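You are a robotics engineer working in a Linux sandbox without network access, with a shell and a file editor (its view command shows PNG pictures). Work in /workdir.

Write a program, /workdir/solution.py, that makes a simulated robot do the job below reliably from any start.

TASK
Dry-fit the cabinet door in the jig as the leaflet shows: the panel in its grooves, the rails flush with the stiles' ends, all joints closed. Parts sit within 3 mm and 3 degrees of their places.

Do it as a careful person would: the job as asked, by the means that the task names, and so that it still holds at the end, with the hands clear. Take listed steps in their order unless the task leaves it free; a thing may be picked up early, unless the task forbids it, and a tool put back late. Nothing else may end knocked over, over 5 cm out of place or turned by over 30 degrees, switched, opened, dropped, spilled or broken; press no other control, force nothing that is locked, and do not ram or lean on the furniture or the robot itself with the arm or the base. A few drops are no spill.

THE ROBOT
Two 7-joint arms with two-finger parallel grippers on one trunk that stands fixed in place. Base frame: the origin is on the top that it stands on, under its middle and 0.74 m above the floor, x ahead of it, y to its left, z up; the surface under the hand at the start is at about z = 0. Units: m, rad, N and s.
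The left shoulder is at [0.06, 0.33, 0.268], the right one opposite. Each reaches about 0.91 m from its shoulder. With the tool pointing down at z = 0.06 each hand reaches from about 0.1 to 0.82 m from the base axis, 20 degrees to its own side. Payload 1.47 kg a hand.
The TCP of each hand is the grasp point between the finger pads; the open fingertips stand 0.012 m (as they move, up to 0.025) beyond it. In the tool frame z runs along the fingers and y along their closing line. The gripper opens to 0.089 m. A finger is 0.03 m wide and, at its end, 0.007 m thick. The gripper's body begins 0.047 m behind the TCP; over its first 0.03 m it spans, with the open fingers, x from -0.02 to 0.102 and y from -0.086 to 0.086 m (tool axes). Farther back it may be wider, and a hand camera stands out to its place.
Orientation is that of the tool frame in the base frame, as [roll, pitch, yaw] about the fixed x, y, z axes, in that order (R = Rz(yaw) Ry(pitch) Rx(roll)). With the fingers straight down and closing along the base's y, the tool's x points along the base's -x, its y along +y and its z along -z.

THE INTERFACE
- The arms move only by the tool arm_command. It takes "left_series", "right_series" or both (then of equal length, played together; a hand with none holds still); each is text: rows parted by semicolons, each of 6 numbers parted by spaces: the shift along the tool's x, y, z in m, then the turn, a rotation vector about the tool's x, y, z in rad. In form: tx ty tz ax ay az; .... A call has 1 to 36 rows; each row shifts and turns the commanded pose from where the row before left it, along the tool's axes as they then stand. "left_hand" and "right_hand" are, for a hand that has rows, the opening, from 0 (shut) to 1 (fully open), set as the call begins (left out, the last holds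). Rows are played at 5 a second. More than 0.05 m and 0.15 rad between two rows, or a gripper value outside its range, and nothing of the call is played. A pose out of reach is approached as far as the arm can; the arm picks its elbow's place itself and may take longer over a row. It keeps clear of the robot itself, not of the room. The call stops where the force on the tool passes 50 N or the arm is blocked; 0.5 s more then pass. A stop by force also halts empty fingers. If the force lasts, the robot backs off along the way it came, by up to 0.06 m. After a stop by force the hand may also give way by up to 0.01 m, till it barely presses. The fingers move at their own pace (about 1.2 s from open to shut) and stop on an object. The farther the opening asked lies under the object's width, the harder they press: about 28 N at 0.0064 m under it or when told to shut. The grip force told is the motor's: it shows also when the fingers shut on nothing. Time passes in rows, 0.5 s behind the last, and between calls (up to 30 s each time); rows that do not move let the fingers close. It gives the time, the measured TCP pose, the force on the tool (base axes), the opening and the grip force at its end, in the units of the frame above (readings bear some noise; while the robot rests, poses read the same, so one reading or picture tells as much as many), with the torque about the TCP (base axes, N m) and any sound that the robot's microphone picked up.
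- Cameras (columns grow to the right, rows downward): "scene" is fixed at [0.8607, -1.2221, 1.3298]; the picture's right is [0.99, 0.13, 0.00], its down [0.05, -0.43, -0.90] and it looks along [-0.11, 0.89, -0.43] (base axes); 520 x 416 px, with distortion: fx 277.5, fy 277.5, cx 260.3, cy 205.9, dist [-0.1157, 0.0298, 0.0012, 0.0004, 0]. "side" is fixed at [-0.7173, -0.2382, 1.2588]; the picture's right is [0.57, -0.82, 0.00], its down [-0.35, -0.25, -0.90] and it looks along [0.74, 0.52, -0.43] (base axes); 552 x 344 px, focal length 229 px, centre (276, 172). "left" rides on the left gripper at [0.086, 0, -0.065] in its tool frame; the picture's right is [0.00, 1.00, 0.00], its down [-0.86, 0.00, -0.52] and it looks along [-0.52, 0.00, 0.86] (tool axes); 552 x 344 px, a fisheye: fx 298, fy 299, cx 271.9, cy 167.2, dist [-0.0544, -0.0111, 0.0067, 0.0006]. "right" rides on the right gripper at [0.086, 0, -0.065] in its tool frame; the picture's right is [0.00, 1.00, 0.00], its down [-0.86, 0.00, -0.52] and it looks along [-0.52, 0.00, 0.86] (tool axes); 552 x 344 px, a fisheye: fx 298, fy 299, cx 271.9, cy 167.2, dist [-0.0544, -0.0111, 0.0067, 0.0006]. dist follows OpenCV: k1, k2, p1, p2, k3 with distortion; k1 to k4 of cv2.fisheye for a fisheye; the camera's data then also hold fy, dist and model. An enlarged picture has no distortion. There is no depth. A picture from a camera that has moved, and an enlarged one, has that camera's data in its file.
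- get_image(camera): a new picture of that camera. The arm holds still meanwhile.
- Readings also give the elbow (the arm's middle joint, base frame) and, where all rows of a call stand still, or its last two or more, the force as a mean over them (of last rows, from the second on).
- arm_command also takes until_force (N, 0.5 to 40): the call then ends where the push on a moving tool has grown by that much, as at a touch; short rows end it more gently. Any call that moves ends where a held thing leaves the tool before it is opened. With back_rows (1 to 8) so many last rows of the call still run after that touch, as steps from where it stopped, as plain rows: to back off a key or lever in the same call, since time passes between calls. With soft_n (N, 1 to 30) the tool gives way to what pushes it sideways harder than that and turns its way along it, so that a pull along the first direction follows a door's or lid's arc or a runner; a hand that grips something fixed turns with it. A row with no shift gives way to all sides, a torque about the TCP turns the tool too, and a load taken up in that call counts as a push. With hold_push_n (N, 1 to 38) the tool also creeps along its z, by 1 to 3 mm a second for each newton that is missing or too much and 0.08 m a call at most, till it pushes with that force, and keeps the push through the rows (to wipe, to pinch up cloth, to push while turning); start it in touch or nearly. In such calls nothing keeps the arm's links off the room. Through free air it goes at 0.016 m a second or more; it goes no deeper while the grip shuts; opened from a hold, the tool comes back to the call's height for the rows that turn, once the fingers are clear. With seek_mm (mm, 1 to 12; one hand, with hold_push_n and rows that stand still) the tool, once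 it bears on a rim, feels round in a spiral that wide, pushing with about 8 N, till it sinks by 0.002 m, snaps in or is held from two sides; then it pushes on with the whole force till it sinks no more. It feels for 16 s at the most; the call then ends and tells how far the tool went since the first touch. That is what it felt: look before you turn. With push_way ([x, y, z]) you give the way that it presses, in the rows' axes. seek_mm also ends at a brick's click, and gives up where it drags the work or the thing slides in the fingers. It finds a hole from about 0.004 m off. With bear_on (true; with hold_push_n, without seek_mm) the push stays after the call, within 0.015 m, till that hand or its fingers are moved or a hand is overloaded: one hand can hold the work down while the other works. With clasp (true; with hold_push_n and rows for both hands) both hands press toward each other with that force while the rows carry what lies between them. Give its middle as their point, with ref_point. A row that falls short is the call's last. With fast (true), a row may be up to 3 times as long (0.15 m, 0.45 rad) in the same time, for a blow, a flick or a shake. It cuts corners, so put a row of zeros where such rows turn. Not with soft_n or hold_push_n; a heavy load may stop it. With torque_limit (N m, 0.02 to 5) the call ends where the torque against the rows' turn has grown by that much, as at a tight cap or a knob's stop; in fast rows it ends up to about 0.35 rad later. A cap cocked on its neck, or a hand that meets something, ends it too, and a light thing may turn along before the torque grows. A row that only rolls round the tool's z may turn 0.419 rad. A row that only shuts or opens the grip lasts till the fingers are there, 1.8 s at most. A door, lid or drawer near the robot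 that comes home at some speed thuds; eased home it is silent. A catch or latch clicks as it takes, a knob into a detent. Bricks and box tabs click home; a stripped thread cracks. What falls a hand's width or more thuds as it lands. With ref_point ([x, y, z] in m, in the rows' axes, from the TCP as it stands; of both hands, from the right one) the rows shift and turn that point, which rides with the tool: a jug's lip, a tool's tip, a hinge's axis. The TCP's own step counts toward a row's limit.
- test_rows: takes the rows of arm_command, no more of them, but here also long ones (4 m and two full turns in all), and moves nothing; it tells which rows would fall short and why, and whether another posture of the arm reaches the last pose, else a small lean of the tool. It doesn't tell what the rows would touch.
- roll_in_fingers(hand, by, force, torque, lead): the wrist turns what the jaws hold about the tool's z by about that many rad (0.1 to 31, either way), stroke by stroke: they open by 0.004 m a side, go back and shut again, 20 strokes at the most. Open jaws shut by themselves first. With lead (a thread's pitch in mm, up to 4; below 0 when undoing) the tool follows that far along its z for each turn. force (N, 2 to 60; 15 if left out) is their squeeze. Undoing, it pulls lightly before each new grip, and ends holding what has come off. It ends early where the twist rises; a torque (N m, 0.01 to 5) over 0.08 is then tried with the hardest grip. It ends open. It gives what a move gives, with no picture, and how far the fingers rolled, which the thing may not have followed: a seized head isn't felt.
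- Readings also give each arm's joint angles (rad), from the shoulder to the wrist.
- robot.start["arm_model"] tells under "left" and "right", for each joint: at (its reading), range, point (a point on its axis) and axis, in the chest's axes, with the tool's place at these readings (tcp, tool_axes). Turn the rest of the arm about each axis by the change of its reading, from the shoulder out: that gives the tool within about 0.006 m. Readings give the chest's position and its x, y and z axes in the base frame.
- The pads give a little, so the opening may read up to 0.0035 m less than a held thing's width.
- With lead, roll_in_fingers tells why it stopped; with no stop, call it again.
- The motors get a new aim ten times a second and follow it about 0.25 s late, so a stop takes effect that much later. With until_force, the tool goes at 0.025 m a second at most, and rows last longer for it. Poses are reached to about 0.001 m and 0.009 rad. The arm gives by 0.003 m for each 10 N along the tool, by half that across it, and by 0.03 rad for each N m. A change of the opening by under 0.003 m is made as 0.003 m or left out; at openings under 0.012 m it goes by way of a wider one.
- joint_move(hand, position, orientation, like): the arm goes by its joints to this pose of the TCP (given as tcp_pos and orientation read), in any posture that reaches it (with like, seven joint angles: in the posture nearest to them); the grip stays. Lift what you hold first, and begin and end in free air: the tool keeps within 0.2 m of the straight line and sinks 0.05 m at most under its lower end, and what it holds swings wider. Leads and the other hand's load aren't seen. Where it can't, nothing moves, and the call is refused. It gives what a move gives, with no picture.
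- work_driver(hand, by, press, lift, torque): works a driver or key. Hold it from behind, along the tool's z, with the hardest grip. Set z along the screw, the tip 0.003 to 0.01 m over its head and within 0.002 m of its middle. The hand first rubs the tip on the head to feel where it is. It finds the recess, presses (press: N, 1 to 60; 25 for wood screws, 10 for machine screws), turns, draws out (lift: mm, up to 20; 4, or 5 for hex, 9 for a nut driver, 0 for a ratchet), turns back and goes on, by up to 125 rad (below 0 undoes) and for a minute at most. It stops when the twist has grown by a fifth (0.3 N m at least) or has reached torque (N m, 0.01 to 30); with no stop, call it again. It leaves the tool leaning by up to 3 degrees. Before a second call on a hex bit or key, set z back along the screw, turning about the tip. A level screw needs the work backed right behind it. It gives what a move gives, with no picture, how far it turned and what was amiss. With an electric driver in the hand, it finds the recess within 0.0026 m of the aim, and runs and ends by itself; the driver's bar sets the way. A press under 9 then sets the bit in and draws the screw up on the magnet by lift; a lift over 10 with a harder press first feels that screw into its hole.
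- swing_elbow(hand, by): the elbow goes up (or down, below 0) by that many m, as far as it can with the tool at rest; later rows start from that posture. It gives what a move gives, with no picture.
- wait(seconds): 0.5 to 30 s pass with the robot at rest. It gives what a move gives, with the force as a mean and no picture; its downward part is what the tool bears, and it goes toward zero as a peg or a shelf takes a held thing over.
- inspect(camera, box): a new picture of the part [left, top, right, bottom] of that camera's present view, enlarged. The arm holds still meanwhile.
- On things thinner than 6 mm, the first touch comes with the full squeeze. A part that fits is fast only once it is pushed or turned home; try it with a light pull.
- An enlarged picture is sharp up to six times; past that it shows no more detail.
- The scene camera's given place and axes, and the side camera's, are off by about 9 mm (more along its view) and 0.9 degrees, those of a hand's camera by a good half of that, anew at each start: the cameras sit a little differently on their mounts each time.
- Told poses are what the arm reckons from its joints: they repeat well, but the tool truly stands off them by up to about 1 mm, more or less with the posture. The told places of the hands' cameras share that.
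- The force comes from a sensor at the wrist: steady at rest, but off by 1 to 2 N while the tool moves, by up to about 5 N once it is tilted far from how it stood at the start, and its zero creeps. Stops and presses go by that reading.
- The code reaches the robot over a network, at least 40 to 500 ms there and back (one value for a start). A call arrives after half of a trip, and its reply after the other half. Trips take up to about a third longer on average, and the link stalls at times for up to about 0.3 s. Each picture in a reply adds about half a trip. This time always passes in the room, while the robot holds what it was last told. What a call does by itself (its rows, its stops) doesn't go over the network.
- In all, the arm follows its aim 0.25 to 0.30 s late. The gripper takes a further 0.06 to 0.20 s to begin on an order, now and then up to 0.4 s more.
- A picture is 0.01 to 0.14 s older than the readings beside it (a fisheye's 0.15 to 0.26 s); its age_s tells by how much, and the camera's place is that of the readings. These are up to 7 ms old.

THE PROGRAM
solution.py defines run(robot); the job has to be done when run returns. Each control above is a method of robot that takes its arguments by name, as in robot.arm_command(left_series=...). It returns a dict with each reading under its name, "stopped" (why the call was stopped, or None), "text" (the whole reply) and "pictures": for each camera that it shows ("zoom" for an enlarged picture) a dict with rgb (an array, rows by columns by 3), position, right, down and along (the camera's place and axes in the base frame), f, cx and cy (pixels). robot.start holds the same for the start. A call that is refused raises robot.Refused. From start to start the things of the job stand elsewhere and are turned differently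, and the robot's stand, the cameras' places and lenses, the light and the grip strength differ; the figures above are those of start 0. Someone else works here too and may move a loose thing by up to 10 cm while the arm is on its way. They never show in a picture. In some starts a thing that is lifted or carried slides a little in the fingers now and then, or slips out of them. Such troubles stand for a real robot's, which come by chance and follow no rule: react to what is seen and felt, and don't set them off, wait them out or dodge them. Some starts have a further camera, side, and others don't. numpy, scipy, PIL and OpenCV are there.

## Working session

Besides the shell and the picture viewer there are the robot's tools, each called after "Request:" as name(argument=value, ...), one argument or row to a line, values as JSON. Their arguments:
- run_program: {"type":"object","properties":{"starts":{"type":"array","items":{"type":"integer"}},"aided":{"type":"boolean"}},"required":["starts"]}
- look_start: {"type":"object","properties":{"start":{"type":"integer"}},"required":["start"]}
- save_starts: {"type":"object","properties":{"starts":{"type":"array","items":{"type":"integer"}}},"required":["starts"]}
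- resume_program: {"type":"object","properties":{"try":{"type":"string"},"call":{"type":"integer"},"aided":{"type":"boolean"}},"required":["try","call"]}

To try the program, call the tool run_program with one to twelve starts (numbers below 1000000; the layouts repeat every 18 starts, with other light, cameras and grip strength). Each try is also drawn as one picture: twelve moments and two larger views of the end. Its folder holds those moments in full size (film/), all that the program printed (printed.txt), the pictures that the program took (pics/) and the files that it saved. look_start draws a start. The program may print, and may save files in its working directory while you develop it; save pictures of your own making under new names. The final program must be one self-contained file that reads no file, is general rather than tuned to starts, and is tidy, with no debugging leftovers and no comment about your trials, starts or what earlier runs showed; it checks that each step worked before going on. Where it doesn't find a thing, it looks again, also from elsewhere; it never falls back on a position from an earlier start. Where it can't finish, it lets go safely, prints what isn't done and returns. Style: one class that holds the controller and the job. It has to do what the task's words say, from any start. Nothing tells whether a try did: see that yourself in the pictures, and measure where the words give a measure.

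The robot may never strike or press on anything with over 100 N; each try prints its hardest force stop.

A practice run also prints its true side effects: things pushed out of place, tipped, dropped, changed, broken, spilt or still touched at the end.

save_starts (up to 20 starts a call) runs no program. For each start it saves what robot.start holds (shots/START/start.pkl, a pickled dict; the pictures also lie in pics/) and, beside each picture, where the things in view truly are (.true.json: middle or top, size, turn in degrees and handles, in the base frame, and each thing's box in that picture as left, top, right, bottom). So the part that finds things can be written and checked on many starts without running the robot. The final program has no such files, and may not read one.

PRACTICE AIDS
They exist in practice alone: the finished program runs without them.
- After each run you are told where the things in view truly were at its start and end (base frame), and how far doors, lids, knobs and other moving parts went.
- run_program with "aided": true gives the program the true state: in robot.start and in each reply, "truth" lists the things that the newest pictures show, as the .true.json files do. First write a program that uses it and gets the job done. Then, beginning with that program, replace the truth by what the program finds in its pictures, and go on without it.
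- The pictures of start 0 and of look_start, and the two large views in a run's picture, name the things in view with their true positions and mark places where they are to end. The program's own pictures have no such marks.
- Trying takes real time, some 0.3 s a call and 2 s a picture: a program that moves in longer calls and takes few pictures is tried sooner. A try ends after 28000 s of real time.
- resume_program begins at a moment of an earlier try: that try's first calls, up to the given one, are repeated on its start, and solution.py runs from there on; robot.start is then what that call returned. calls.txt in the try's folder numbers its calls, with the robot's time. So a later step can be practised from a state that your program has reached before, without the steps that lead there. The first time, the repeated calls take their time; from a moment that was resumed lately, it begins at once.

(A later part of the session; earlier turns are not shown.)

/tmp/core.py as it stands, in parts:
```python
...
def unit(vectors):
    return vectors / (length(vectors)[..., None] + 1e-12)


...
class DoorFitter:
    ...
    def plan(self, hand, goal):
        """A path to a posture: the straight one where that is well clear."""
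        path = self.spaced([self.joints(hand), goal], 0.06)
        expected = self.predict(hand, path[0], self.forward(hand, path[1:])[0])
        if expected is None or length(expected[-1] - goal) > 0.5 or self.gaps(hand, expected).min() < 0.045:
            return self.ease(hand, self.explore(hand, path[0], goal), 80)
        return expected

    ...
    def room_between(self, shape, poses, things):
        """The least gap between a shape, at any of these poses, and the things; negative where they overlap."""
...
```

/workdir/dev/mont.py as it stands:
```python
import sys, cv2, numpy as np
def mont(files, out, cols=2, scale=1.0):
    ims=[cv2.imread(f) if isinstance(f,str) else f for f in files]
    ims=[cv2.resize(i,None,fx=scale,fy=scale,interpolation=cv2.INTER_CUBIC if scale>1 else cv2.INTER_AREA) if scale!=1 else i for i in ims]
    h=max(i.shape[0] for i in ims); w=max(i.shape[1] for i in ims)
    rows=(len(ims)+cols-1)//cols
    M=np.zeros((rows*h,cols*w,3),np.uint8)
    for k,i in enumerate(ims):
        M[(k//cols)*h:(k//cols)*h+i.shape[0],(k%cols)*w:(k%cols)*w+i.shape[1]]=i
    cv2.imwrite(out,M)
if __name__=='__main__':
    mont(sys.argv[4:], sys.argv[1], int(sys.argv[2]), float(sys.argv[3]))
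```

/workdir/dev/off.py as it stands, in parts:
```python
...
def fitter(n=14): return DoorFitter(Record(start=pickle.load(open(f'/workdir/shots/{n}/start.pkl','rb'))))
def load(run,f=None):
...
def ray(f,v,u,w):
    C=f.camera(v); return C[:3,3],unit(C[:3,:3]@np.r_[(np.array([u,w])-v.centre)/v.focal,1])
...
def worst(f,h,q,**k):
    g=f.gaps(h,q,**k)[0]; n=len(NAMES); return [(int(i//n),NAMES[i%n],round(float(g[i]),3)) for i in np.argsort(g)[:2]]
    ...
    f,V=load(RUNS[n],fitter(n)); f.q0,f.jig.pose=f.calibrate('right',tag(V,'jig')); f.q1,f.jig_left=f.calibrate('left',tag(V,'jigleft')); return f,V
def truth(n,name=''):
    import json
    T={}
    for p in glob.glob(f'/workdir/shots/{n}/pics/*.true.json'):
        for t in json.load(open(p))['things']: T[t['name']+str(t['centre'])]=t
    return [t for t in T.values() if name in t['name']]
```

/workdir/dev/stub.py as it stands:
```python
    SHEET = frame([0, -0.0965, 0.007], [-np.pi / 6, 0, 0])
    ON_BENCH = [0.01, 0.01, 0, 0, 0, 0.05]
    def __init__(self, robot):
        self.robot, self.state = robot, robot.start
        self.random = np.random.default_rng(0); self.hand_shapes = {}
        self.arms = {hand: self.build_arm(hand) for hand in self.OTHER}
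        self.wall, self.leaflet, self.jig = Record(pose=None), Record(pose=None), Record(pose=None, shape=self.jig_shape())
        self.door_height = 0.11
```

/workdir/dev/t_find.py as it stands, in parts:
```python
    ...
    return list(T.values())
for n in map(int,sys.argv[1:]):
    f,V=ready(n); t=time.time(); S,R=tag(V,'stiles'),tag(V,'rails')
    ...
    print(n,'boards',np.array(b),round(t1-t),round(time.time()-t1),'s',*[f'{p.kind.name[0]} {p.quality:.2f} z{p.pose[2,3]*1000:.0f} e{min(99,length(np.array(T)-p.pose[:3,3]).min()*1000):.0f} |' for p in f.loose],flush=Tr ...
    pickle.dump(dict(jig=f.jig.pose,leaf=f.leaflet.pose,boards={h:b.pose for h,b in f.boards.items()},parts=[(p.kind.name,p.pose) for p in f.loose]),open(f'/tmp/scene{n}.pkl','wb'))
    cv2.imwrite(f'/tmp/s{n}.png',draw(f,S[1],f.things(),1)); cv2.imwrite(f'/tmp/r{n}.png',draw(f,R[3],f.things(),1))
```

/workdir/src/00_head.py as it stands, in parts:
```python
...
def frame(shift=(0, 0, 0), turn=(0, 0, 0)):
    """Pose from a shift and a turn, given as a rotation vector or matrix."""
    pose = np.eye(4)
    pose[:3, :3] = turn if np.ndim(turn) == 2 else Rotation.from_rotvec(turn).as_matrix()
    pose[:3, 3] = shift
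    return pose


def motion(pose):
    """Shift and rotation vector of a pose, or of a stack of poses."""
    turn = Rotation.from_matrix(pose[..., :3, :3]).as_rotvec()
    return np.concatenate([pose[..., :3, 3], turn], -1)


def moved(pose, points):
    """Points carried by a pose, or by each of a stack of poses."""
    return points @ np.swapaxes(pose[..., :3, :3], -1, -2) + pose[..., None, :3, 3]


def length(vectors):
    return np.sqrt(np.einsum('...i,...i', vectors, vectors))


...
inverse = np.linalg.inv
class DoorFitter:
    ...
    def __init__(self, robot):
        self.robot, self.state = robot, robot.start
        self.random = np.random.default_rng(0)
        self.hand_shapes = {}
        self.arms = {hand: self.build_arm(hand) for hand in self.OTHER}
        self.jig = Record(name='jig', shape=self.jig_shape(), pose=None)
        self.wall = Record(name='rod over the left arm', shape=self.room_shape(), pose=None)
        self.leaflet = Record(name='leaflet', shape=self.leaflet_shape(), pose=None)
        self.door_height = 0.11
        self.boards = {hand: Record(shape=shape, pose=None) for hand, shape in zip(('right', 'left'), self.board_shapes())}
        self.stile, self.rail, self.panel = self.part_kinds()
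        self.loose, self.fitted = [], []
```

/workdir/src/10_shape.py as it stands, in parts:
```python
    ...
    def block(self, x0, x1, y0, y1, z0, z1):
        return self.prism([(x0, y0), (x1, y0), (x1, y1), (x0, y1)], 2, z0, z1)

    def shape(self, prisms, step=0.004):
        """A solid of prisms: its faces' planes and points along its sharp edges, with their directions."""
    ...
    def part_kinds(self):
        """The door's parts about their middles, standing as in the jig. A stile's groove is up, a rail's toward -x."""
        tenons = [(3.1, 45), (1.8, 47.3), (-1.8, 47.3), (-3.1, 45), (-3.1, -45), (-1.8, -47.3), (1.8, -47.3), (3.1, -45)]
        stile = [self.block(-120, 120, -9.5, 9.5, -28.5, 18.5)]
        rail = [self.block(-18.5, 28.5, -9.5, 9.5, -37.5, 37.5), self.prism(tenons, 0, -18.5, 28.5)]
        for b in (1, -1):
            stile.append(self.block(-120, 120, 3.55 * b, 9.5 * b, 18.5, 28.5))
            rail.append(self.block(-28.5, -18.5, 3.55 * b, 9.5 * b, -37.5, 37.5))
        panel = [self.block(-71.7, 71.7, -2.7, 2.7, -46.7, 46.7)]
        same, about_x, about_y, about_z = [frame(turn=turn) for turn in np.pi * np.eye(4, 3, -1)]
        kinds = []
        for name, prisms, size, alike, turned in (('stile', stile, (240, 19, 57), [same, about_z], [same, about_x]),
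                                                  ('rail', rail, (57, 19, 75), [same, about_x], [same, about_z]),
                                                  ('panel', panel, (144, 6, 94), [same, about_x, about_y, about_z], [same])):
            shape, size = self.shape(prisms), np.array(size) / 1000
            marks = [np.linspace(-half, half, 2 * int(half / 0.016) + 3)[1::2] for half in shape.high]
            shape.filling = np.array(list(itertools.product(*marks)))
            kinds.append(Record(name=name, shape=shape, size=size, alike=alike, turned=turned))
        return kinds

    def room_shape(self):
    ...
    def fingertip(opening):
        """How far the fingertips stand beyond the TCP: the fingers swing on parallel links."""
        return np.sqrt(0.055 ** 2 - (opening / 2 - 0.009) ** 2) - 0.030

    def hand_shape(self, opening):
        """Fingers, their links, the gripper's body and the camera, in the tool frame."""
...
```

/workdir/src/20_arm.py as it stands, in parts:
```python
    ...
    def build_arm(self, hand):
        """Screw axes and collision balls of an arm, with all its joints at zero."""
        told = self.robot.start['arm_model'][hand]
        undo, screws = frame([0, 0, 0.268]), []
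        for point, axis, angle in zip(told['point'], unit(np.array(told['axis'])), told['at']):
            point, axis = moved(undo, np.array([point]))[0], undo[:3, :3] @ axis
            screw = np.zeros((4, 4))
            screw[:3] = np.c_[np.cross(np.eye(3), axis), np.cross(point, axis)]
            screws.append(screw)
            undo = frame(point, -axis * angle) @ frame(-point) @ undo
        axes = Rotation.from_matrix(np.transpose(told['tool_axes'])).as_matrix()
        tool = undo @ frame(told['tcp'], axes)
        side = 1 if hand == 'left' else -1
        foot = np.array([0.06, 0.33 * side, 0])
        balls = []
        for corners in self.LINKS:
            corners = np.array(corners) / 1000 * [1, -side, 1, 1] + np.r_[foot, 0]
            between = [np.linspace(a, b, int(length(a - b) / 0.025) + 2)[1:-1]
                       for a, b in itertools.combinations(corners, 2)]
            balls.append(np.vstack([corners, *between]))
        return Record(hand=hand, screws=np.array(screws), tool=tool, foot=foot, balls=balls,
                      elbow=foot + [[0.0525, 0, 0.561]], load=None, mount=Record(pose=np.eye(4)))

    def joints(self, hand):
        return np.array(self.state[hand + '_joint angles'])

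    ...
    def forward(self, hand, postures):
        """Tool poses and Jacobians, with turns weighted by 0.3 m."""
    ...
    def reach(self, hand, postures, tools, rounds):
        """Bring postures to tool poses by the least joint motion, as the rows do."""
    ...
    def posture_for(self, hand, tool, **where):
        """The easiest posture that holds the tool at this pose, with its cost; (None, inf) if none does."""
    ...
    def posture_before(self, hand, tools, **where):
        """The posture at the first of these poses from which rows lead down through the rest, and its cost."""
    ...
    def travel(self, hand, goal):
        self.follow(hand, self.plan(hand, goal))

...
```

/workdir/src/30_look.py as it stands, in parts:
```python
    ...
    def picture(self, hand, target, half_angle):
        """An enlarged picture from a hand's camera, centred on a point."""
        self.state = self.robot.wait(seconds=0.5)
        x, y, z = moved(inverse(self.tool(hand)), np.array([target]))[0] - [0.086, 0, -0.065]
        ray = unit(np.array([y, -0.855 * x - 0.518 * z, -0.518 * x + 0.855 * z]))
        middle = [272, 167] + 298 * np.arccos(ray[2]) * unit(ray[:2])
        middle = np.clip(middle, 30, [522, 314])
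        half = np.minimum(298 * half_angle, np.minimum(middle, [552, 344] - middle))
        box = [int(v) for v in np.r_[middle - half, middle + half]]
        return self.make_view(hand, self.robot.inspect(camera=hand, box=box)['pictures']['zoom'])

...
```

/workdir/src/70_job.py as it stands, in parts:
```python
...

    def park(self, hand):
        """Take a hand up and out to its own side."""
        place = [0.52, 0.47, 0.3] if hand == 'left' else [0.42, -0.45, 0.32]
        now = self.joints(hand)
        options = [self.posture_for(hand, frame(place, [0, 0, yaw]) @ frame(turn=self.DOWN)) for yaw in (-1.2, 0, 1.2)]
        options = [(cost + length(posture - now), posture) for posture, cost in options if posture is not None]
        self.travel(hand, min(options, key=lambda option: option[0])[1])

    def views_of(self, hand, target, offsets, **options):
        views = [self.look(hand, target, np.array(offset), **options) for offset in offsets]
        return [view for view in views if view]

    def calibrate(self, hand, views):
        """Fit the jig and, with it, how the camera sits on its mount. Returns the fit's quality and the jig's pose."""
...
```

```bash
cd /workdir
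cat > src/50_grasp.py <<'E'

    # ------------------------------------------------------------------ choosing grasps

    def grasps(self, kind):
        """The ways to pinch a part, in its own frame: one list for each turn of the hand."""
        half, families = kind.size / 2, []
        pad = np.array(list(itertools.product(np.linspace(-0.013, 0.013, 7), [0], np.linspace(-0.033, -0.001, 17))))
        marks = [np.linspace(-h, h, 2 * round(h / np.clip(h / 4, 0.003, 0.02)) + 1) for h in half]
        for axis, angle, roll in itertools.product(np.flatnonzero(half < 0.04), np.arange(24) * np.pi / 12, (1, -1)):
            closing, width = np.eye(3)[axis], kind.size[axis]
            along = frame(turn=angle * closing)[:3, (axis + 1) % 3]
            turn, family = np.c_[np.cross(roll * closing, along), roll * closing, along], []
            for tip in itertools.product(*[[0] if k == axis else marks[k] for k in range(3)]):
                pose, touch = frame(tip - along * self.fingertip(width), turn), moved(frame(tip, turn), pad)
                touch = touch[np.all(np.abs(touch) < half, 1)]
                x, _, z = moved(inverse(pose), kind.shape.points[::3]).T
                if len(touch) > 0.16 * len(pad) and not np.any((z < -0.033) & (x > -0.04) & (x < 0.115)):
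                    family.append(Record(pose=pose, width=width, by_faces=axis == 1, touch=touch.mean(0),
                                         cost=2 * len(pad) / len(touch)))
            families += [family] if family else []
        return families

    def crowding(self, grasp, pose, things):
        """How closely the hand passes the things on its way to a grasp, at the opening that suits best."""
        way = np.array([pose @ grasp.pose @ frame([0, 0, -back]) for back in (0, 0.02, 0.045)])
        shut = [self.room_between(self.hand_shape(grasp.width), way[0], [thing]) for thing in things]
        best = np.inf, grasp.width
        for opening in np.minimum(grasp.width + np.array([0.026, 0.016, 0.008]), 0.089) if min(shut) > 0.001 else ():
            rooms = np.minimum(shut, [self.room_between(self.hand_shape(opening), way, [thing]) for thing in things])
            rooms = np.r_[rooms, (opening - grasp.width) / 2]
            cost = np.sum(np.maximum(0.008 - rooms, 0) ** 2) / 0.002 ** 2
            if rooms.min() > 0.001 and cost < best[0]:
                best = cost, opening
        return best

    def holds(self, part, poses, things, by_faces):
        """The ways in which a hand can come down to the part at each of these poses, the easiest first."""
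        holds = []
        for family in part.kind.grasps:
            leans = np.array([np.arccos(np.clip(-(pose @ family[0].pose)[2, 2], -1, 1)) for pose in poses])
            if leans.max() > 0.9 or (by_faces and not family[0].by_faces):
                continue
            costs = [grasp.cost + (length(poses[-1][:2, :3] @ grasp.touch) / 0.025) ** 2 for grasp in family]
            least, best = np.inf, None
            for k in np.argsort(costs):
                if costs[k] < least:
                    crowding, openings = zip(*(self.crowding(family[k], pose, things) for pose in poses))
                    if costs[k] + sum(crowding) < least:
                        least, best = costs[k] + sum(crowding), dict(grasp=family[k], openings=openings)
            for hand in self.arms if best else ():
                postures, efforts = zip(*(self.posture_before(hand, self.way_down(part, pose, best['grasp']),
                                                              other=self.rest(self.OTHER[hand])) for pose in poses))
                if sum(efforts) < np.inf:
                    holds.append(Record(hand=hand, postures=postures, **best,
                                        cost=least + 6 * leans @ leans + 0.5 * sum(efforts)))
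        return sorted(holds, key=lambda hold: hold.cost)

    def way_down(self, part, pose, grasp):
        """Two tool poses: with the part lifted clear of all the work, and with the part at this pose."""
        lowest = moved(pose, part.shape.corners)[:, 2].min()
        near_door = length(pose[:2, 3] - self.jig.pose[:2, 3]) < 0.25
        height = max((self.door_height if near_door else 0.11) + 0.035 - lowest, 0.03)
        return [frame([0, 0, height]) @ pose @ grasp.pose, pose @ grasp.pose]

    def meeting(self, giver, taker):
        """The postures in which one hand offers a part and the other is about to take it."""
        grasps = {hold.hand: hold.grasp.pose for hold in (giver, taker)}
        facing = Rotation.align_vectors([0, 1, 0], grasps['right'][:3, 2] - grasps['left'][:3, 2])[0].as_matrix()
        least, best = np.inf, None
        for place, yaw, roll in itertools.product(([0.5, 0, 0.3], [0.5, 0.12, 0.27], [0.5, -0.12, 0.27]),
                                                  (0, 0.5, -0.5), np.arange(12) * np.pi / 6):
            pose = frame(place, [0, 0, yaw]) @ frame(turn=[0, roll, 0]) @ frame(turn=facing)
            offer, tool = pose @ giver.grasp.pose, pose @ taker.grasp.pose
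            if max(offer[2, 2], tool[2, 2]) > 0.2 or self.room_between(self.hand_shape(0.05), tool, self.things()) < 0.03:
                continue
            posture, cost = self.posture_for(giver.hand, offer, other=self.rest(taker.hand))
            if cost < least:
                before, effort = self.posture_before(taker.hand, [tool @ frame([0, 0, -0.12]), tool], other=posture)
                if cost + effort < least:
                    least, best = cost + effort, (posture, before)
        return best

    def choose_holds(self, part, seat):
        """How to bring a part to its seat: the hold that lifts it, the hold that sets it in and, if they differ, their meeting."""
        things, goals = [self.bench, *self.things(part)], [seat.pose @ turn for turn in part.kind.alike]
        direct, takers = [], []
        for goal in goals:
            direct += [Record(goal=goal, **vars(hold)) for hold in self.holds(part, [part.pose, goal], things, True)]
        best = min(direct, key=lambda hold: hold.cost, default=None)
        if best is None or best.cost > 30:
            for goal in goals:
                takers += [Record(goal=goal, **vars(hold)) for hold in self.holds(part, [goal], things, True)]
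        nearer = 'left' if part.pose[1, 3] > 0 else 'right'
        for taker in sorted(takers, key=lambda hold: hold.cost + 8 * (hold.hand == nearer))[:8]:
            in_the_way = Record(shape=self.hand_shape(taker.openings[0]), pose=part.pose @ taker.grasp.pose)
            givers = self.holds(part, [part.pose], [in_the_way, *things], False)
            for giver in [hold for hold in givers if hold.hand != taker.hand and (not best or hold.cost < best.cost - 10)][:3]:
                meeting = self.meeting(giver, taker)
                if meeting:
                    return giver, taker, meeting
        return best, best, None
E
python3 - <<'E'
p='/workdir/src/70_job.py'; s=open(p).read()
a=s.index("    def park(self, hand):"); b=s.index("    def views_of")
s=s[:a]+'''    def rest(self, hand):
        """The posture in which an arm waits: up, and out to its own side."""
        arm = self.arms[hand]
        if arm.rest is None:
            place, bearing = ([0.48, 0.5, 0.3], 0.4) if hand == 'left' else ([0.42, -0.5, 0.32], -0.4)
            seed = np.array([[bearing * arm.screws[0, 1, 0], 0.4, 0, 1.6, 0, 1.3, 0]])
            tool = self.forward(hand, seed)[0][0]
            tool = frame(place, [0, 0, np.arctan2(-tool[0, 1], tool[1, 1])]) @ frame(turn=self.DOWN)
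            arm.rest = self.reach(hand, seed, tool, 12)[0][0]
        return arm.rest

    def park(self, hand):
        if length(self.joints(hand) - self.rest(hand)) > 0.4:
            self.travel(hand, self.rest(hand))

'''+s[b:]
open(p,'w').write(s)
p='/workdir/src/20_arm.py'; s=open(p).read()
s=s.replace("load=None, mount","load=None, rest=None, mount")
open(p,'w').write(s)
p='/workdir/src/10_shape.py'; s=open(p).read()
s=s.replace("turned=turned))\n","turned=turned))\n            kinds[-1].grasps = self.grasps(kinds[-1])\n")
open(p,'w').write(s)
p='/workdir/src/00_head.py'; s=open(p).read()
s=s.replace("        self.door_height = 0.11\n","        self.bench = Record(shape=self.shape([self.block(0, 800, -700, 800, -50, 0)], 0.5), pose=np.eye(4))\n        self.door_height = 0.11\n")
open(p,'w').write(s+'\n' if not s.endswith('\n\n') else s)
E
cat > dev/t_plan.py <<'E'
from off import *
np.set_printoptions(precision=2,suppress=True,linewidth=200)
def scene(n):
    f=fitter(n); S=pickle.load(open(f'/workdir/dev/scenes/scene{n}.pkl','rb'))
    f.jig.pose=S['jig']; f.leaflet.pose=S['leaf']; f.wall.pose=frame([-.002,.521+.1*(n%18==1),0])
    for h in f.boards: f.boards[h].pose=S['boards'][h]
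    f.loose=[Record(kind=getattr(f,k),shape=getattr(f,k).shape,pose=P) for k,P in S['parts']]
    f.state=dict(f.state)
    for h in f.arms: f.state[h+'_joint angles']=f.rest(h)
    return f
def d(h,pose):
    T=pose@h.grasp.pose
    return f"{h.hand[0]} w{h.grasp.width*1000:.0f} o{[round(o*1000) for o in h.openings]} t{np.round(h.grasp.touch*1000).astype(int)} g{h.grasp.cost:.1f} lean{np.degrees(np.arccos(min(1,-T[2,2]))):.0f} c{h.cost:.0f}"
if __name__=='__main__':
  for n in map(int,sys.argv[1:]):
    f=scene(n); J=f.jig.pose
    seats=[(f.stile,frame([0,0,.0485])),(f.rail,frame([.0917,0,.1145])),(f.rail,frame([-.0917,0,.1145],[0,0,np.pi])),(f.panel,frame([0,0,.114])),(f.stile,frame([0,0,.1805],[np.pi,0,0]))]
    for kind,P in seats:
        seat=Record(kind=kind,pose=J@P); t=time.time()
        part=max([p for p in f.loose if p.kind is kind],key=lambda p:max((seat.pose@a@inverse(p.pose))[2,2] for a in kind.alike))
        g,k,m=f.choose_holds(part,seat)
        if g is None or m or g.cost>9: print(n,kind.name,f'{time.time()-t:.0f}s',g and d(g,part.pose),m and '-> '+d(k,k.goal) or '',flush=True)
        f.loose=[p for p in f.loose if p is not part]; part.pose=seat.pose; f.fitted.append(part); f.door_height=max(f.door_height,moved(part.pose,part.shape.corners)[:,2].max())
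E
mkdir -p dev/scenes; sed -i "s#/tmp/scene{n}#/workdir/dev/scenes/scene{n}#" dev/t_find.py
python3 - <<'E'
s=open('/workdir/dev/t_find.py').read(); a=s.index('def truth'); b=s.index('for n in map'); open('/workdir/dev/t_find.py','w').write(s[:a]+s[b:])
E
(dev/py dev/t_find.py 0 1 2 3 4 5 6 7 8 > /tmp/o1 2>&1 &  dev/py dev/t_find.py 9 10 11 12 13 15 16 17 41 > /tmp/o2 2>&1; wait); cat /tmp/o1 /tmp/o2 | cut -d']' -f2
dev/py -c "
from t_plan import *
t=time.time(); f=scene(12); print(time.time()-t,[(len(k.grasps),sum(map(len,k.grasps))) for k in (f.stile,f.rail,f.panel)])
for h in f.arms: print(f.rest(h),worst(f,h,f.rest(h)),motion(f.forward(h,f.rest(h))[0][0]))"
```

```text
 7 4 s s 0.91 z37 e2 | s 0.87 z37 e2 | p 0.85 z57 e2 | r 0.80 z47 e1 | r 0.71 z16 e2 |
 7 3 s s 0.85 z28 e1 | s 0.83 z37 e1 | p 0.77 z56 e2 | r 0.82 z51 e1 | r 0.81 z47 e1 |
 7 4 s s 0.84 z37 e2 | s 0.74 z33 e2 | p 0.76 z56 e1 | r 0.70 z48 e2 | r 0.68 z51 e2 |
 7 4 s s 0.80 z36 e99 | s 0.79 z36 e99 | p 0.78 z55 e99 | r 0.80 z47 e99 | r 0.62 z16 e99 |
 7 4 s s 0.85 z36 e2 | s 0.73 z28 e1 | p 0.80 z55 e1 | r 0.78 z46 e1 | r 0.65 z14 e2 |
 7 4 s s 0.75 z37 e2 | s 0.67 z8 e2 | p 0.74 z56 e1 | r 0.72 z48 e2 | r 0.69 z48 e2 |
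 7 3 s s 0.81 z36 e2 | s 0.75 z28 e1 | p 0.80 z55 e1 | r 0.77 z47 e1 | r 0.76 z47 e1 |
 7 4 s s 0.87 z37 e2 | s 0.78 z28 e3 | p 0.82 z55 e3 | r 0.80 z43 e2 | r 0.76 z48 e5 |
 7 4 s s 0.85 z39 e1 | s 0.78 z30 e1 | p 0.83 z56 e1 | r 0.82 z48 e1 | r 0.79 z47 e1 |
 7 4 s s 0.84 z36 e2 | s 0.79 z34 e2 | p 0.84 z55 e1 | r 0.79 z46 e1 | r 0.74 z15 e1 |
 7 4 s s 0.87 z37 e1 | s 0.72 z36 e5 | p 0.82 z56 e1 | r 0.74 z47 e1 | r 0.61 z39 e9 |
 7 4 s s 0.87 z37 e99 | s 0.84 z37 e99 | p 0.79 z58 e99 | r 0.71 z26 e99 | r 0.70 z12 e99 |
 7 4 s s 0.86 z37 e2 | s 0.86 z37 e2 | p 0.78 z56 e2 | r 0.78 z48 e1 | r 0.56 z10 e1 |
 7 4 s s 0.85 z36 e99 | s 0.84 z36 e99 | p 0.76 z55 e99 | r 0.77 z48 e99 | r 0.74 z49 e99 |
 7 4 s s 0.84 z37 e99 | s 0.85 z37 e99 | p 0.77 z57 e99 | r 0.82 z44 e99 | r 0.78 z48 e99 |
 7 3 s s 0.86 z37 e2 | s 0.79 z28 e1 | p 0.74 z55 e2 | r 0.73 z46 e2 | r 0.71 z47 e1 |
 7 4 s s 0.83 z37 e2 | s 0.80 z37 e1 | p 0.81 z56 e2 | r 0.74 z47 e1 | r 0.74 z48 e1 |
 7 3 s s 0.79 z8 e2 | s 0.77 z37 e2 | p 0.83 z54 e3 | r 0.72 z47 e2 | r 0.69 z47 e2 |
0.9674453735351562 [(96, 3406), (144, 5702), (48, 1051)]
[-0.39 -0.09  0.01  1.93  0.    1.3   0.01] [(1, 'rod', -0.008), (2, 'rod', 0.06)] [0.48 0.5  0.3  3.08 0.62 0.  ]
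[-0.42 -0.27 -0.02  2.06 -0.    1.36 -0.04] [(0, 'leaflet', -0.118), (2, 'head', 0.06)] [ 0.42 -0.5   0.32  3.08 -0.62 -0.  ]
```

```bash
cd /workdir && python3 - <<'E'
p='/workdir/src/70_job.py'; s=open(p).read()
a=s.index("    def rest(self, hand):"); b=s.index("    def views_of")
s=s[:a]+'''    def park(self, hand):
        """Take a hand up and out to its own side."""
        place, now = [0.52, 0.47, 0.3] if hand == 'left' else [0.45, -0.45, 0.32], self.joints(hand)
        options = [self.posture_for(hand, frame(place, [0, 0, yaw]) @ frame(turn=self.DOWN)) for yaw in (-1.2, 0, 1.2)]
        options = [(cost + length(posture - now), posture) for posture, cost in options if posture is not None]
        if not options:
            raise RuntimeError(f'the {hand} arm has no room to wait')
        self.arms[hand].rest = min(options, key=lambda option: option[0])[1]
        if length(self.arms[hand].rest - now) > 0.3:
            self.travel(hand, self.arms[hand].rest)

'''+s[b:]
open(p,'w').write(s)
p='/workdir/src/50_grasp.py'; s=open(p).read()
s=s.replace("self.rest(self.OTHER[hand])","self.arms[self.OTHER[hand]].rest").replace("self.rest(taker.hand)","self.arms[taker.hand].rest")
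open(p,'w').write(s)
p='/workdir/dev/t_plan.py'; s=open(p).read()
s=s.replace("    for h in f.arms: f.state[h+'_joint angles']=f.rest(h)\n","    f.state['left_joint angles']=f.WAY_OUT[-1]; f.travel=lambda h,q:f.state.update({h+'_joint angles':q})\n    for h in ('right','left'): f.park(h)\n")
open(p,'w').write(s)
E
(timeout 500 dev/py dev/t_plan.py 0 1 2 > /tmp/o1 2>&1 & timeout 500 dev/py dev/t_plan.py 12 5 11 > /tmp/o2 2>&1; wait); cat /tmp/o1 /tmp/o2
```

```text
0 stile 9s r w19 o[27, 45] t[20  0 25] g8.5 lean0 c25 
0 rail 14s None 
1 rail 9s l w57 o[83] t[  0   0 -17] g2.8 lean0 c6 -> r w19 o[45] t[ 0  0 17] g2.0 lean0 c2
1 rail 3s l w19 o[45, 45] t[-20   0  16] g3.4 lean34 c12 
2 rail 7s l w57 o[83] t[ 0 -3 13] g5.2 lean44 c9 -> r w19 o[45] t[ 0  0 -8] g2.0 lean0 c2
2 panel 2s r w6 o[32, 32] t[-11   0 -40] g4.1 lean45 c13 
12 rail 4s l w57 o[83] t[ 0 -3  0] g5.7 lean1 c6 -> r w19 o[45] t[ 0  0 17] g2.0 lean0 c2
5 stile 3s r w57 o[65] t[-77  -6   0] g10.3 lean15 c27 -> l w19 o[45] t[0 0 3] g2.0 lean0 c2
5 rail 7s l w57 o[83] t[ 0  0 17] g2.8 lean1 c3 -> r w19 o[45] t[ 0  0 -8] g2.0 lean0 c2
11 rail 4s l w57 o[83] t[ 0  5 27] g10.3 lean32 c17 -> r w19 o[45] t[ 0  0 -8] g2.0 lean0 c2
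11 rail 4s l w57 o[73] t[ 0 -5  9] g6.8 lean1 c12 -> r w19 o[45] t[ 0  0 -8] g2.0 lean0 c2
11 panel 3s r w6 o[32, 32] t[-25   0 -40] g5.0 lean30 c9 
```

```bash
cd /workdir && (timeout 560 dev/py dev/t_plan.py 3 4 6 7 8 41 > /tmp/o1 2>&1 & timeout 560 dev/py dev/t_plan.py 9 10 13 15 16 17 > /tmp/o2 2>&1; wait); cat /tmp/o1 /tmp/o2
cat > /tmp/a.py <<'E'
from t_plan import *
for n in (0,3,9,10,2,11):
    f=scene(n); print(n,*[f'{p.kind.name} {p.pose[:3,3]} n{p.pose[:3,1]} z{p.pose[:3,2]}' for p in f.loose[2::2]])
f=scene(0)
for y in (.2,.3,.4,.5):
  print(y,[ [min(f.posture_before('left',[frame([x,y,z+.13],[0,0,a])@frame(turn=f.DOWN),frame([x,y,z],[0,0,a])@frame(turn=f.DOWN)])[1] for a in (0,1.5)).__round__(0) for z in (.02,.08)] for x in (.3,.35,.4,.45)].__repr__().replace('np.float64',''))
E
dev/py /tmp/a.py
```

```text
3 rail 14s None 
4 rail 14s None 
7 rail 8s l w57 o[83] t[0 1 2] g3.5 lean12 c4 -> r w19 o[45] t[ 0  0 17] g2.0 lean0 c2
7 panel 2s r w6 o[32, 32] t[ 25   0 -40] g5.0 lean31 c10 
8 panel 2s r w6 o[32, 32] t[-11   0 -40] g4.1 lean45 c14 
41 stile 3s r w57 o[83] t[77  6  0] g10.3 lean15 c22 -> l w19 o[45] t[0 0 3] g2.0 lean0 c2
9 rail 15s None 
10 rail 6s l w19 o[45] t[ 3  0 28] g3.5 lean15 c4 -> r w19 o[45] t[ 0  0 -8] g2.0 lean0 c2
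15 rail 6s l w57 o[83] t[ 0  1 -3] g3.7 lean28 c6 -> r w19 o[45] t[ 0  0 17] g2.0 lean0 c2
15 panel 2s r w6 o[32, 32] t[-25   0 -40] g5.0 lean31 c10 
16 rail 2s r w19 o[45, 45] t[  3   0 -31] g5.2 lean45 c16 
16 panel 2s r w6 o[32, 32] t[ 25   0 -40] g5.0 lean30 c9 
17 stile 3s r w19 o[45] t[-40   0 -10] g2.0 lean8 c5 -> l w19 o[45] t[0 0 3] g2.0 lean0 c2
0 panel [0.43 0.39 0.06] n[ 1.   -0.06 -0.01] z[-0.01  0.   -1.  ] rail [0.36 0.34 0.02] n[-0.15  0.01  0.99] z[ 0.1  -0.99  0.02]
3 panel [0.44 0.44 0.06] n[ 0.96 -0.29  0.02] z[ 0.02 -0.   -1.  ] rail [0.36 0.41 0.02] n[-0.14  0.03  0.99] z[-0.47 -0.88 -0.04]
9 panel [0.42 0.36 0.06] n[ 1.   -0.    0.01] z[ 0.01 -0.01 -1.  ] rail [0.36 0.28 0.01] n[ 0.17 -0.01 -0.99] z[ 0.02 -1.    0.01]
10 panel [0.44 0.35 0.06] n[-1.    0.06  0.01] z[-0.01 -0.01 -1.  ] rail [0.37 0.28 0.04] n[ 0.95 -0.31 -0.09] z[-0.09  0.03 -1.  ]
2 panel [0.42 0.4  0.06] n[0.93 0.34 0.1 ] z[ 0.09  0.03 -1.  ] rail [0.45 0.39 0.05] n[-0.81 -0.29 -0.51] z[-0.48 -0.17  0.86]
11 panel [0.45 0.37 0.06] n[ 1.   -0.07 -0.02] z[-0.02  0.   -1.  ] rail [0.6  0.2  0.01] n[ 0.   -0.02 -1.  ] z[-0.35  0.94 -0.02]
0.2 [[inf, inf], [inf, inf], [inf, inf], [inf, inf]]
0.3 [[inf, inf], [inf, inf], [inf, inf], [inf, inf]]
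0.4 [[inf, inf], [inf, inf], [inf, inf], [inf, inf]]
0.5 [[inf, inf], [inf, inf], [inf, (4.0)], [inf, inf]]
```

```bash
cd /workdir && cat > /tmp/a.py <<'E'
from t_plan import *
for n in (0,3,4,9):
    f=scene(n); part=f.loose[4]; print(n,part.pose[:3,3],part.pose[:3,2],'panel',f.loose[2].pose[:3,3])
    f.loose=[f.loose[1],f.loose[2],part]; f.door_height=.162
    things=[f.bench,*f.things(part)]
    for h in f.holds(part,[part.pose],things,False)[:4]: print('   ',d(h,part.pose),h.postures[0])
    f.posture_before=lambda *a,**k:(0,0)
    print('  no arm:',*[d(h,part.pose)+str((part.pose@h.grasp.pose)[:2,2]) for h in f.holds(part,[part.pose],things,False)[:12:2]],sep='\n      ')
E
dev/py /tmp/a.py
```

```text
0 [0.36 0.34 0.02] [ 0.1  -0.99  0.02] panel [0.43 0.39 0.06]
  no arm:
      l w75 o[89] t[-14   3   0] g5.7 lean9 c6[ 0.15 -0.01]
      l w75 o[89] t[4 3 0] g5.2 lean24 c7[0.4  0.02]
      l w75 o[89] t[-11   4   0] g7.0 lean24 c8[0.4  0.02]
      l w75 o[89] t[1 4 0] g6.3 lean39 c10[0.62 0.04]
      l w75 o[89] t[7 5 0] g9.5 lean39 c13[0.62 0.04]
      l w75 o[89] t[17  6  0] g11.3 lean6 c14[-0.11 -0.03]
3 [0.36 0.41 0.02] [-0.47 -0.88 -0.04] panel [0.44 0.44 0.06]
  no arm:
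      l w75 o[89] t[0 3 0] g5.7 lean8 c7[ 0.14 -0.03]
      l w75 o[89] t[4 3 0] g5.2 lean23 c7[ 0.36 -0.15]
      l w75 o[89] t[-11   4   0] g7.0 lean23 c9[ 0.36 -0.15]
      l w75 o[89] t[1 4 0] g6.3 lean38 c10[ 0.56 -0.27]
      l w75 o[89] t[11  6  0] g10.3 lean7 c13[-0.09  0.09]
      l w75 o[89] t[7 5 0] g9.5 lean38 c13[ 0.56 -0.27]
4 [0.46 0.26 0.01] [ 0.98  0.18 -0.02] panel [0.44 0.39 0.05]
    r w57 o[83] t[  0  -5 -27] g10.3 lean17 c18 [ 1.05  0.56 -0.04  1.35 -0.07  0.96 -2.24]
    r w57 o[83] t[  0  -5 -27] g10.3 lean17 c18 [ 1.05  0.56 -0.04  1.35 -0.07  0.96  0.9 ]
    r w57 o[83] t[  0  -5 -26] g9.5 lean30 c21 [ 0.92  0.48  0.18  1.55 -0.56  0.75 -1.87]
    r w57 o[83] t[  0  -5 -26] g9.5 lean30 c21 [ 0.92  0.48  0.18  1.55 -0.56  0.75  1.27]
  no arm:
      l w57 o[83] t[  0  -5 -27] g10.3 lean17 c18[0.21 0.19]
      l w57 o[83] t[  0  -5 -27] g10.3 lean17 c18[0.21 0.19]
      l w57 o[83] t[  0  -5 -26] g9.5 lean30 c21[0.45 0.22]
      l w57 o[83] t[  0  -5 -26] g9.5 lean30 c21[0.45 0.22]
      l w57 o[83] t[  0  -5 -29] g11.9 lean45 c24[0.66 0.23]
      l w75 o[89] t[-19  -5   0] g11.3 lean6 c29[-0.   -0.11]
9 [0.36 0.28 0.01] [ 0.02 -1.    0.01] panel [0.42 0.36 0.06]
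    r w75 o[89] t[ 7 -3  0] g5.7 lean10 c8 [ 1.11  0.7   0.13  1.08 -0.26  1.32 -1.9 ]
    r w75 o[89] t[-4 -4  0] g7.0 lean25 c12 [ 0.83  0.71  0.66  1.23 -0.87  1.32 -1.58]
    r w57 o[83] t[ 0 -5 26] g7.9 lean10 c13 [ 1.2   0.58 -0.06  1.24 -0.13  1.26 -0.4 ]
    r w75 o[89] t[ 3 -4  0] g7.0 lean25 c13 [ 0.78  0.74  0.78  1.24 -0.95  1.36  1.6 ]
  no arm:
      l w75 o[89] t[ 7 -3  0] g5.7 lean10 c6[ 0.17 -0.01]
      l w75 o[89] t[-4 -4  0] g7.0 lean25 c8[ 0.42 -0.01]
      l w75 o[89] t[ 3 -4  0] g7.0 lean25 c9[ 0.42 -0.01]
      l w57 o[83] t[ 0 -5 26] g7.9 lean10 c11[ 0.17 -0.01]
      l w75 o[89] t[-17  -6   0] g11.3 lean5 c12[-0.09 -0.01]
      l w57 o[83] t[ 0 -6 13] g10.3 lean17 c18[0.16 0.25]
```

```bash
cd /workdir && cat > /tmp/a.py <<'E'
from t_plan import *
f=scene(0)
for p,lean in (((.36,.34,.03),0),((.36,.34,.17),0),((.36,.34,.17),.3),((.36,.41,.03),0),((.43,.39,.09),0),((.43,.39,.22),0)):
    T=frame(p,[0,lean,0])@frame(turn=f.DOWN); print(p,T[:3,2])
    for a in (-1.6,-.8,0,.8,1.6):
        q,m=f.reach('left',np.array([[a,.4+.3*abs(a),-a,1.6,.4*a,1.3,0]]),T,15); print('   ',q[0],worst(f,'left',q,low=True))
E
dev/py /tmp/a.py
```

```text
(0.36, 0.34, 0.03) [ 0.  0. -1.]
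    [-2.53  0.12  2.44  2.85 -0.21  0.4   3.26] [(1, 'rod', -0.014), (2, 'rod', 0.06)]
    [-1.85  0.59  1.62  2.77 -1.03  0.7  -2.45] [(1, 'stud', -0.039), (1, 'rod', -0.036)]
    [ 0.05 -0.1  -0.09  2.85 -0.02  0.39  3.12] [(1, 'rod', -0.013), (2, 'rod', 0.06)]
    [ 1.78  0.58 -1.62  2.77  1.03  0.69  2.38] [(1, 'rod', -0.023), (3, 'leaflet', 0.052)]
    [ 2.5   0.12 -2.49  2.85  0.19  0.39 -3.31] [(1, 'rod', -0.012), (2, 'rod', 0.06)]
(0.36, 0.34, 0.17) [ 0.  0. -1.]
    [-2.78  0.56  2.76  2.7  -0.24  0.99  3.31] [(1, 'rod', -0.033), (2, 'rod', 0.016)]
    [-2.09  0.95  2.18  2.64 -0.77  1.28 -2.51] [(1, 'stud', -0.093), (2, 'stud', -0.041)]
    [-0.08 -0.53  0.05  2.7   0.03  0.97  3.08] [(1, 'rod', -0.033), (2, 'rod', 0.033)]
    [ 2.03  0.93 -2.18  2.64  0.76  1.27  2.46] [(1, 'rod', -0.061), (2, 'rod', 0.0)]
    [ 2.75  0.56 -2.79  2.7   0.22  0.99 -3.36] [(1, 'rod', -0.036), (2, 'rod', 0.036)]
(0.36, 0.34, 0.17) [-0.3   0.   -0.96]
    [-1.5   1.44  1.97  2.33 -0.95  1.94 -2.18] [(1, 'stud', -0.019), (2, 'rod', 0.06)]
    [-1.83  0.77  1.97  2.4  -0.59  1.46 -2.59] [(1, 'stud', -0.056), (1, 'rod', -0.032)]
    [ 0.13 -0.26 -0.15  2.45 -0.04  1.25  3.15] [(1, 'rod', -0.055), (2, 'rod', 0.059)]
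    [ 1.78  0.77 -1.97  2.41  0.57  1.45  2.54] [(1, 'rod', -0.019), (2, 'rod', 0.046)]
    [ 1.46  1.43 -1.96  2.34  0.93  1.92  2.13] [(1, 'leaflet', -0.023), (2, 'mast', 0.06)]
(0.36, 0.41, 0.03) [ 0.  0. -1.]
    [-2.56  0.1   2.26  2.82 -0.21  0.4   3.03] [(1, 'rod', -0.009), (2, 'stud', 0.054)]
    [-2.02  0.61  1.58  2.73 -1.05  0.72 -2.66] [(1, 'stud', -0.075), (1, 'rod', -0.067)]
    [-0.05 -0.07 -0.22  2.82 -0.04  0.39  2.91] [(1, 'rod', -0.004), (2, 'rod', 0.06)]
    [ 1.5   0.56 -1.58  2.74  1.    0.68  2.17] [(1, 'rod', 0.03), (2, 'rod', 0.06)]
    [ 2.38  0.08 -2.62  2.82  0.1   0.39 -3.47] [(1, 'rod', -0.001), (2, 'rod', 0.06)]
(0.43, 0.39, 0.09) [ 0.  0. -1.]
    [-2.39  0.12  2.22  2.57 -0.16  0.65  3.1 ] [(1, 'rod', -0.009), (2, 'stud', 0.054)]
    [-1.82  0.68  1.67  2.5  -0.89  0.94 -2.65] [(1, 'stud', -0.048), (1, 'rod', -0.033)]
    [ 0.08 -0.07 -0.24  2.57 -0.03  0.64  3.  ] [(1, 'rod', -0.006), (2, 'rod', 0.06)]
    [ 1.51  0.66 -1.67  2.51  0.87  0.92  2.34] [(1, 'rod', 0.031), (2, 'rod', 0.06)]
    [ 2.29  0.09 -2.44  2.57  0.1   0.65 -3.38] [(1, 'rod', -0.002), (2, 'rod', 0.06)]
(0.43, 0.39, 0.22) [ 0.  0. -1.]
    [-2.63  0.38  2.53  2.37 -0.24  1.1   3.19] [(1, 'rod', -0.066), (2, 'stud', 0.019)]
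    [-2.    0.77  2.07  2.33 -0.68  1.31 -2.72] [(1, 'stud', -0.078), (1, 'rod', -0.067)]
    [-0.03 -0.31 -0.12  2.38 -0.04  1.07  3.02] [(1, 'rod', -0.064), (2, 'rod', 0.052)]
    [ 1.72  0.72 -2.09  2.34  0.64  1.28  2.44] [(1, 'rod', -0.012), (2, 'rod', 0.052)]
    [ 2.5   0.34 -2.7   2.38  0.16  1.08 -3.44] [(1, 'rod', -0.065), (2, 'rod', 0.06)]
```

```bash
cd /workdir
python3 - <<'E'
p='/workdir/src/50_grasp.py'; s=open(p).read()
a=s.index("    def choose_holds")
s=s[:a]+'''    def choose_holds(self, part, seat):
        """How to bring a part to its seat: the hold that lifts it, the hold that sets it in and, if they differ, their meeting."""
        def ranked(*first):
            holds = [Record(goal=seat.pose @ turn, **vars(hold)) for turn in part.kind.alike
                     for hold in self.holds(part, [*first, seat.pose @ turn], things, True)]
            return sorted(holds, key=lambda hold: hold.cost)

        things = [self.bench, *self.things(part)]
        plans = [(hold.cost, hold, hold) for hold in ranked(part.pose)[:1]]
        takers = ranked() if not plans or plans[0][0] > 30 else []
        for hand in self.arms:
            for taker in [hold for hold in takers if hold.hand == hand][:4]:
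                in_the_way = Record(shape=self.hand_shape(taker.openings[0]), pose=part.pose @ taker.grasp.pose)
                givers = [hold for hold in self.holds(part, [part.pose], [in_the_way, *things], False) if hold.hand != hand]
                plans += [(giver.cost + taker.cost + 15, giver, taker) for giver in givers[:2]]
        for _, giver, taker in sorted(plans, key=lambda plan: plan[0]):
            meeting = None if giver is taker else self.meeting(giver, taker)
            if giver is taker or meeting:
                return giver, taker, meeting
        return None, None, None
'''
s=s.replace("cost=2 * len(pad) / len(touch)))","cost=2 * len(pad) / len(touch) + along @ tip))")
open(p,'w').write(s)
p='/workdir/src/30_look.py'; s=open(p).read()
s=s.replace('''        middle = [272, 167] + 298 * np.arccos(ray[2]) * unit(ray[:2])
        middle = np.clip(middle, 30, [522, 314])
        half = np.minimum(298 * half_angle, np.minimum(middle, [552, 344] - middle))
''','''        half = min(298 * half_angle, 166)
        middle = np.clip([272, 167] + 298 * np.arccos(ray[2]) * unit(ray[:2]), half, np.array([552, 344]) - half)
''')
open(p,'w').write(s)
E
sed -n 1,12p runs/021_start12/calls.txt | cut -c1-200; dev/py -c "
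from off import *
f=fitter(12); print(f.state['arm_model']['left']['range']); print(f.state.keys())"; (timeout 560 dev/py dev/t_plan.py 4 9 2 > /tmp/o1 2>&1 & timeout 560 dev/py dev/t_plan.py 11 12 5 > /tmp/o2 2>&1; wait); cat /tmp/o1 /tmp/o2
```

```text
1 2.3 s arm_command
2 3.4 s wait
3 3.5 s inspect
4 7.2 s arm_command
5 8.3 s wait
6 8.4 s inspect
7 12.3 s arm_command
8 13.4 s wait
9 13.5 s inspect
10 18.9 s arm_command
11 20.0 s wait
12 20.1 s inspect
[[-3.05433, 3.05433], [-2.02458, 2.05949], [-3.05433, 3.05433], [-0.05236, 3.15905], [-3.05433, 3.05433], [-1.65806, 3.10669], [-3.05433, 3.05433]]
dict_keys(['stopped', 'text', 'time_s', 'left_tcp_pos', 'left_orientation', 'left_contact_force', 'left_torque', 'left_grip_width', 'left_finger_force', 'left_joint angles', 'left_elbow', 'right_tcp_pos', 'right_orientation', 'right_contact_force', 'right_torque', 'right_grip_width', 'right_finger_force', 'right_joint angles', 'right_elbow', 'chest position', 'chest axes', 'head pan, tilt', 'pictures', 'arm_model'])
4 rail 16s r w57 o[83] t[  0  -5 -27] g10.3 lean17 c18 -> l w19 o[45] t[ 0  0 17] g2.0 lean0 c2
9 rail 17s r w57 o[83] t[ 0 -6 13] g10.3 lean17 c20 -> l w19 o[45] t[  0   0 -17] g2.0 lean0 c2
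2 rail 16s l w57 o[83] t[  0  -1 -12] g3.5 lean29 c5 -> r w19 o[45] t[  0   0 -17] g2.0 lean0 c2
2 panel 2s r w6 o[32, 32] t[-11   0 -40] g4.1 lean45 c13 
11 rail 15s l w57 o[83] t[ 0  5 27] g10.3 lean32 c17 -> r w19 o[45] t[  0   0 -17] g2.0 lean0 c2
11 rail 18s l w57 o[73] t[ 0 -5  9] g6.8 lean1 c12 -> r w19 o[45] t[  0   0 -17] g2.0 lean0 c2
11 panel 2s r w6 o[32, 32] t[-25   0 -40] g4.9 lean30 c9 
12 rail 19s l w57 o[83] t[ 0 -3  0] g5.7 lean1 c6 -> r w19 o[45] t[ 0  0 17] g2.0 lean0 c2
5 stile 12s l w57 o[83] t[-40  -5   0] g6.8 lean1 c10 -> r w19 o[45] t[4 0 9] g2.0 lean15 c2
5 rail 15s l w19 o[45] t[ 0  0 23] g2.4 lean1 c3 -> r w19 o[45] t[  0   0 -17] g2.0 lean0 c2
```

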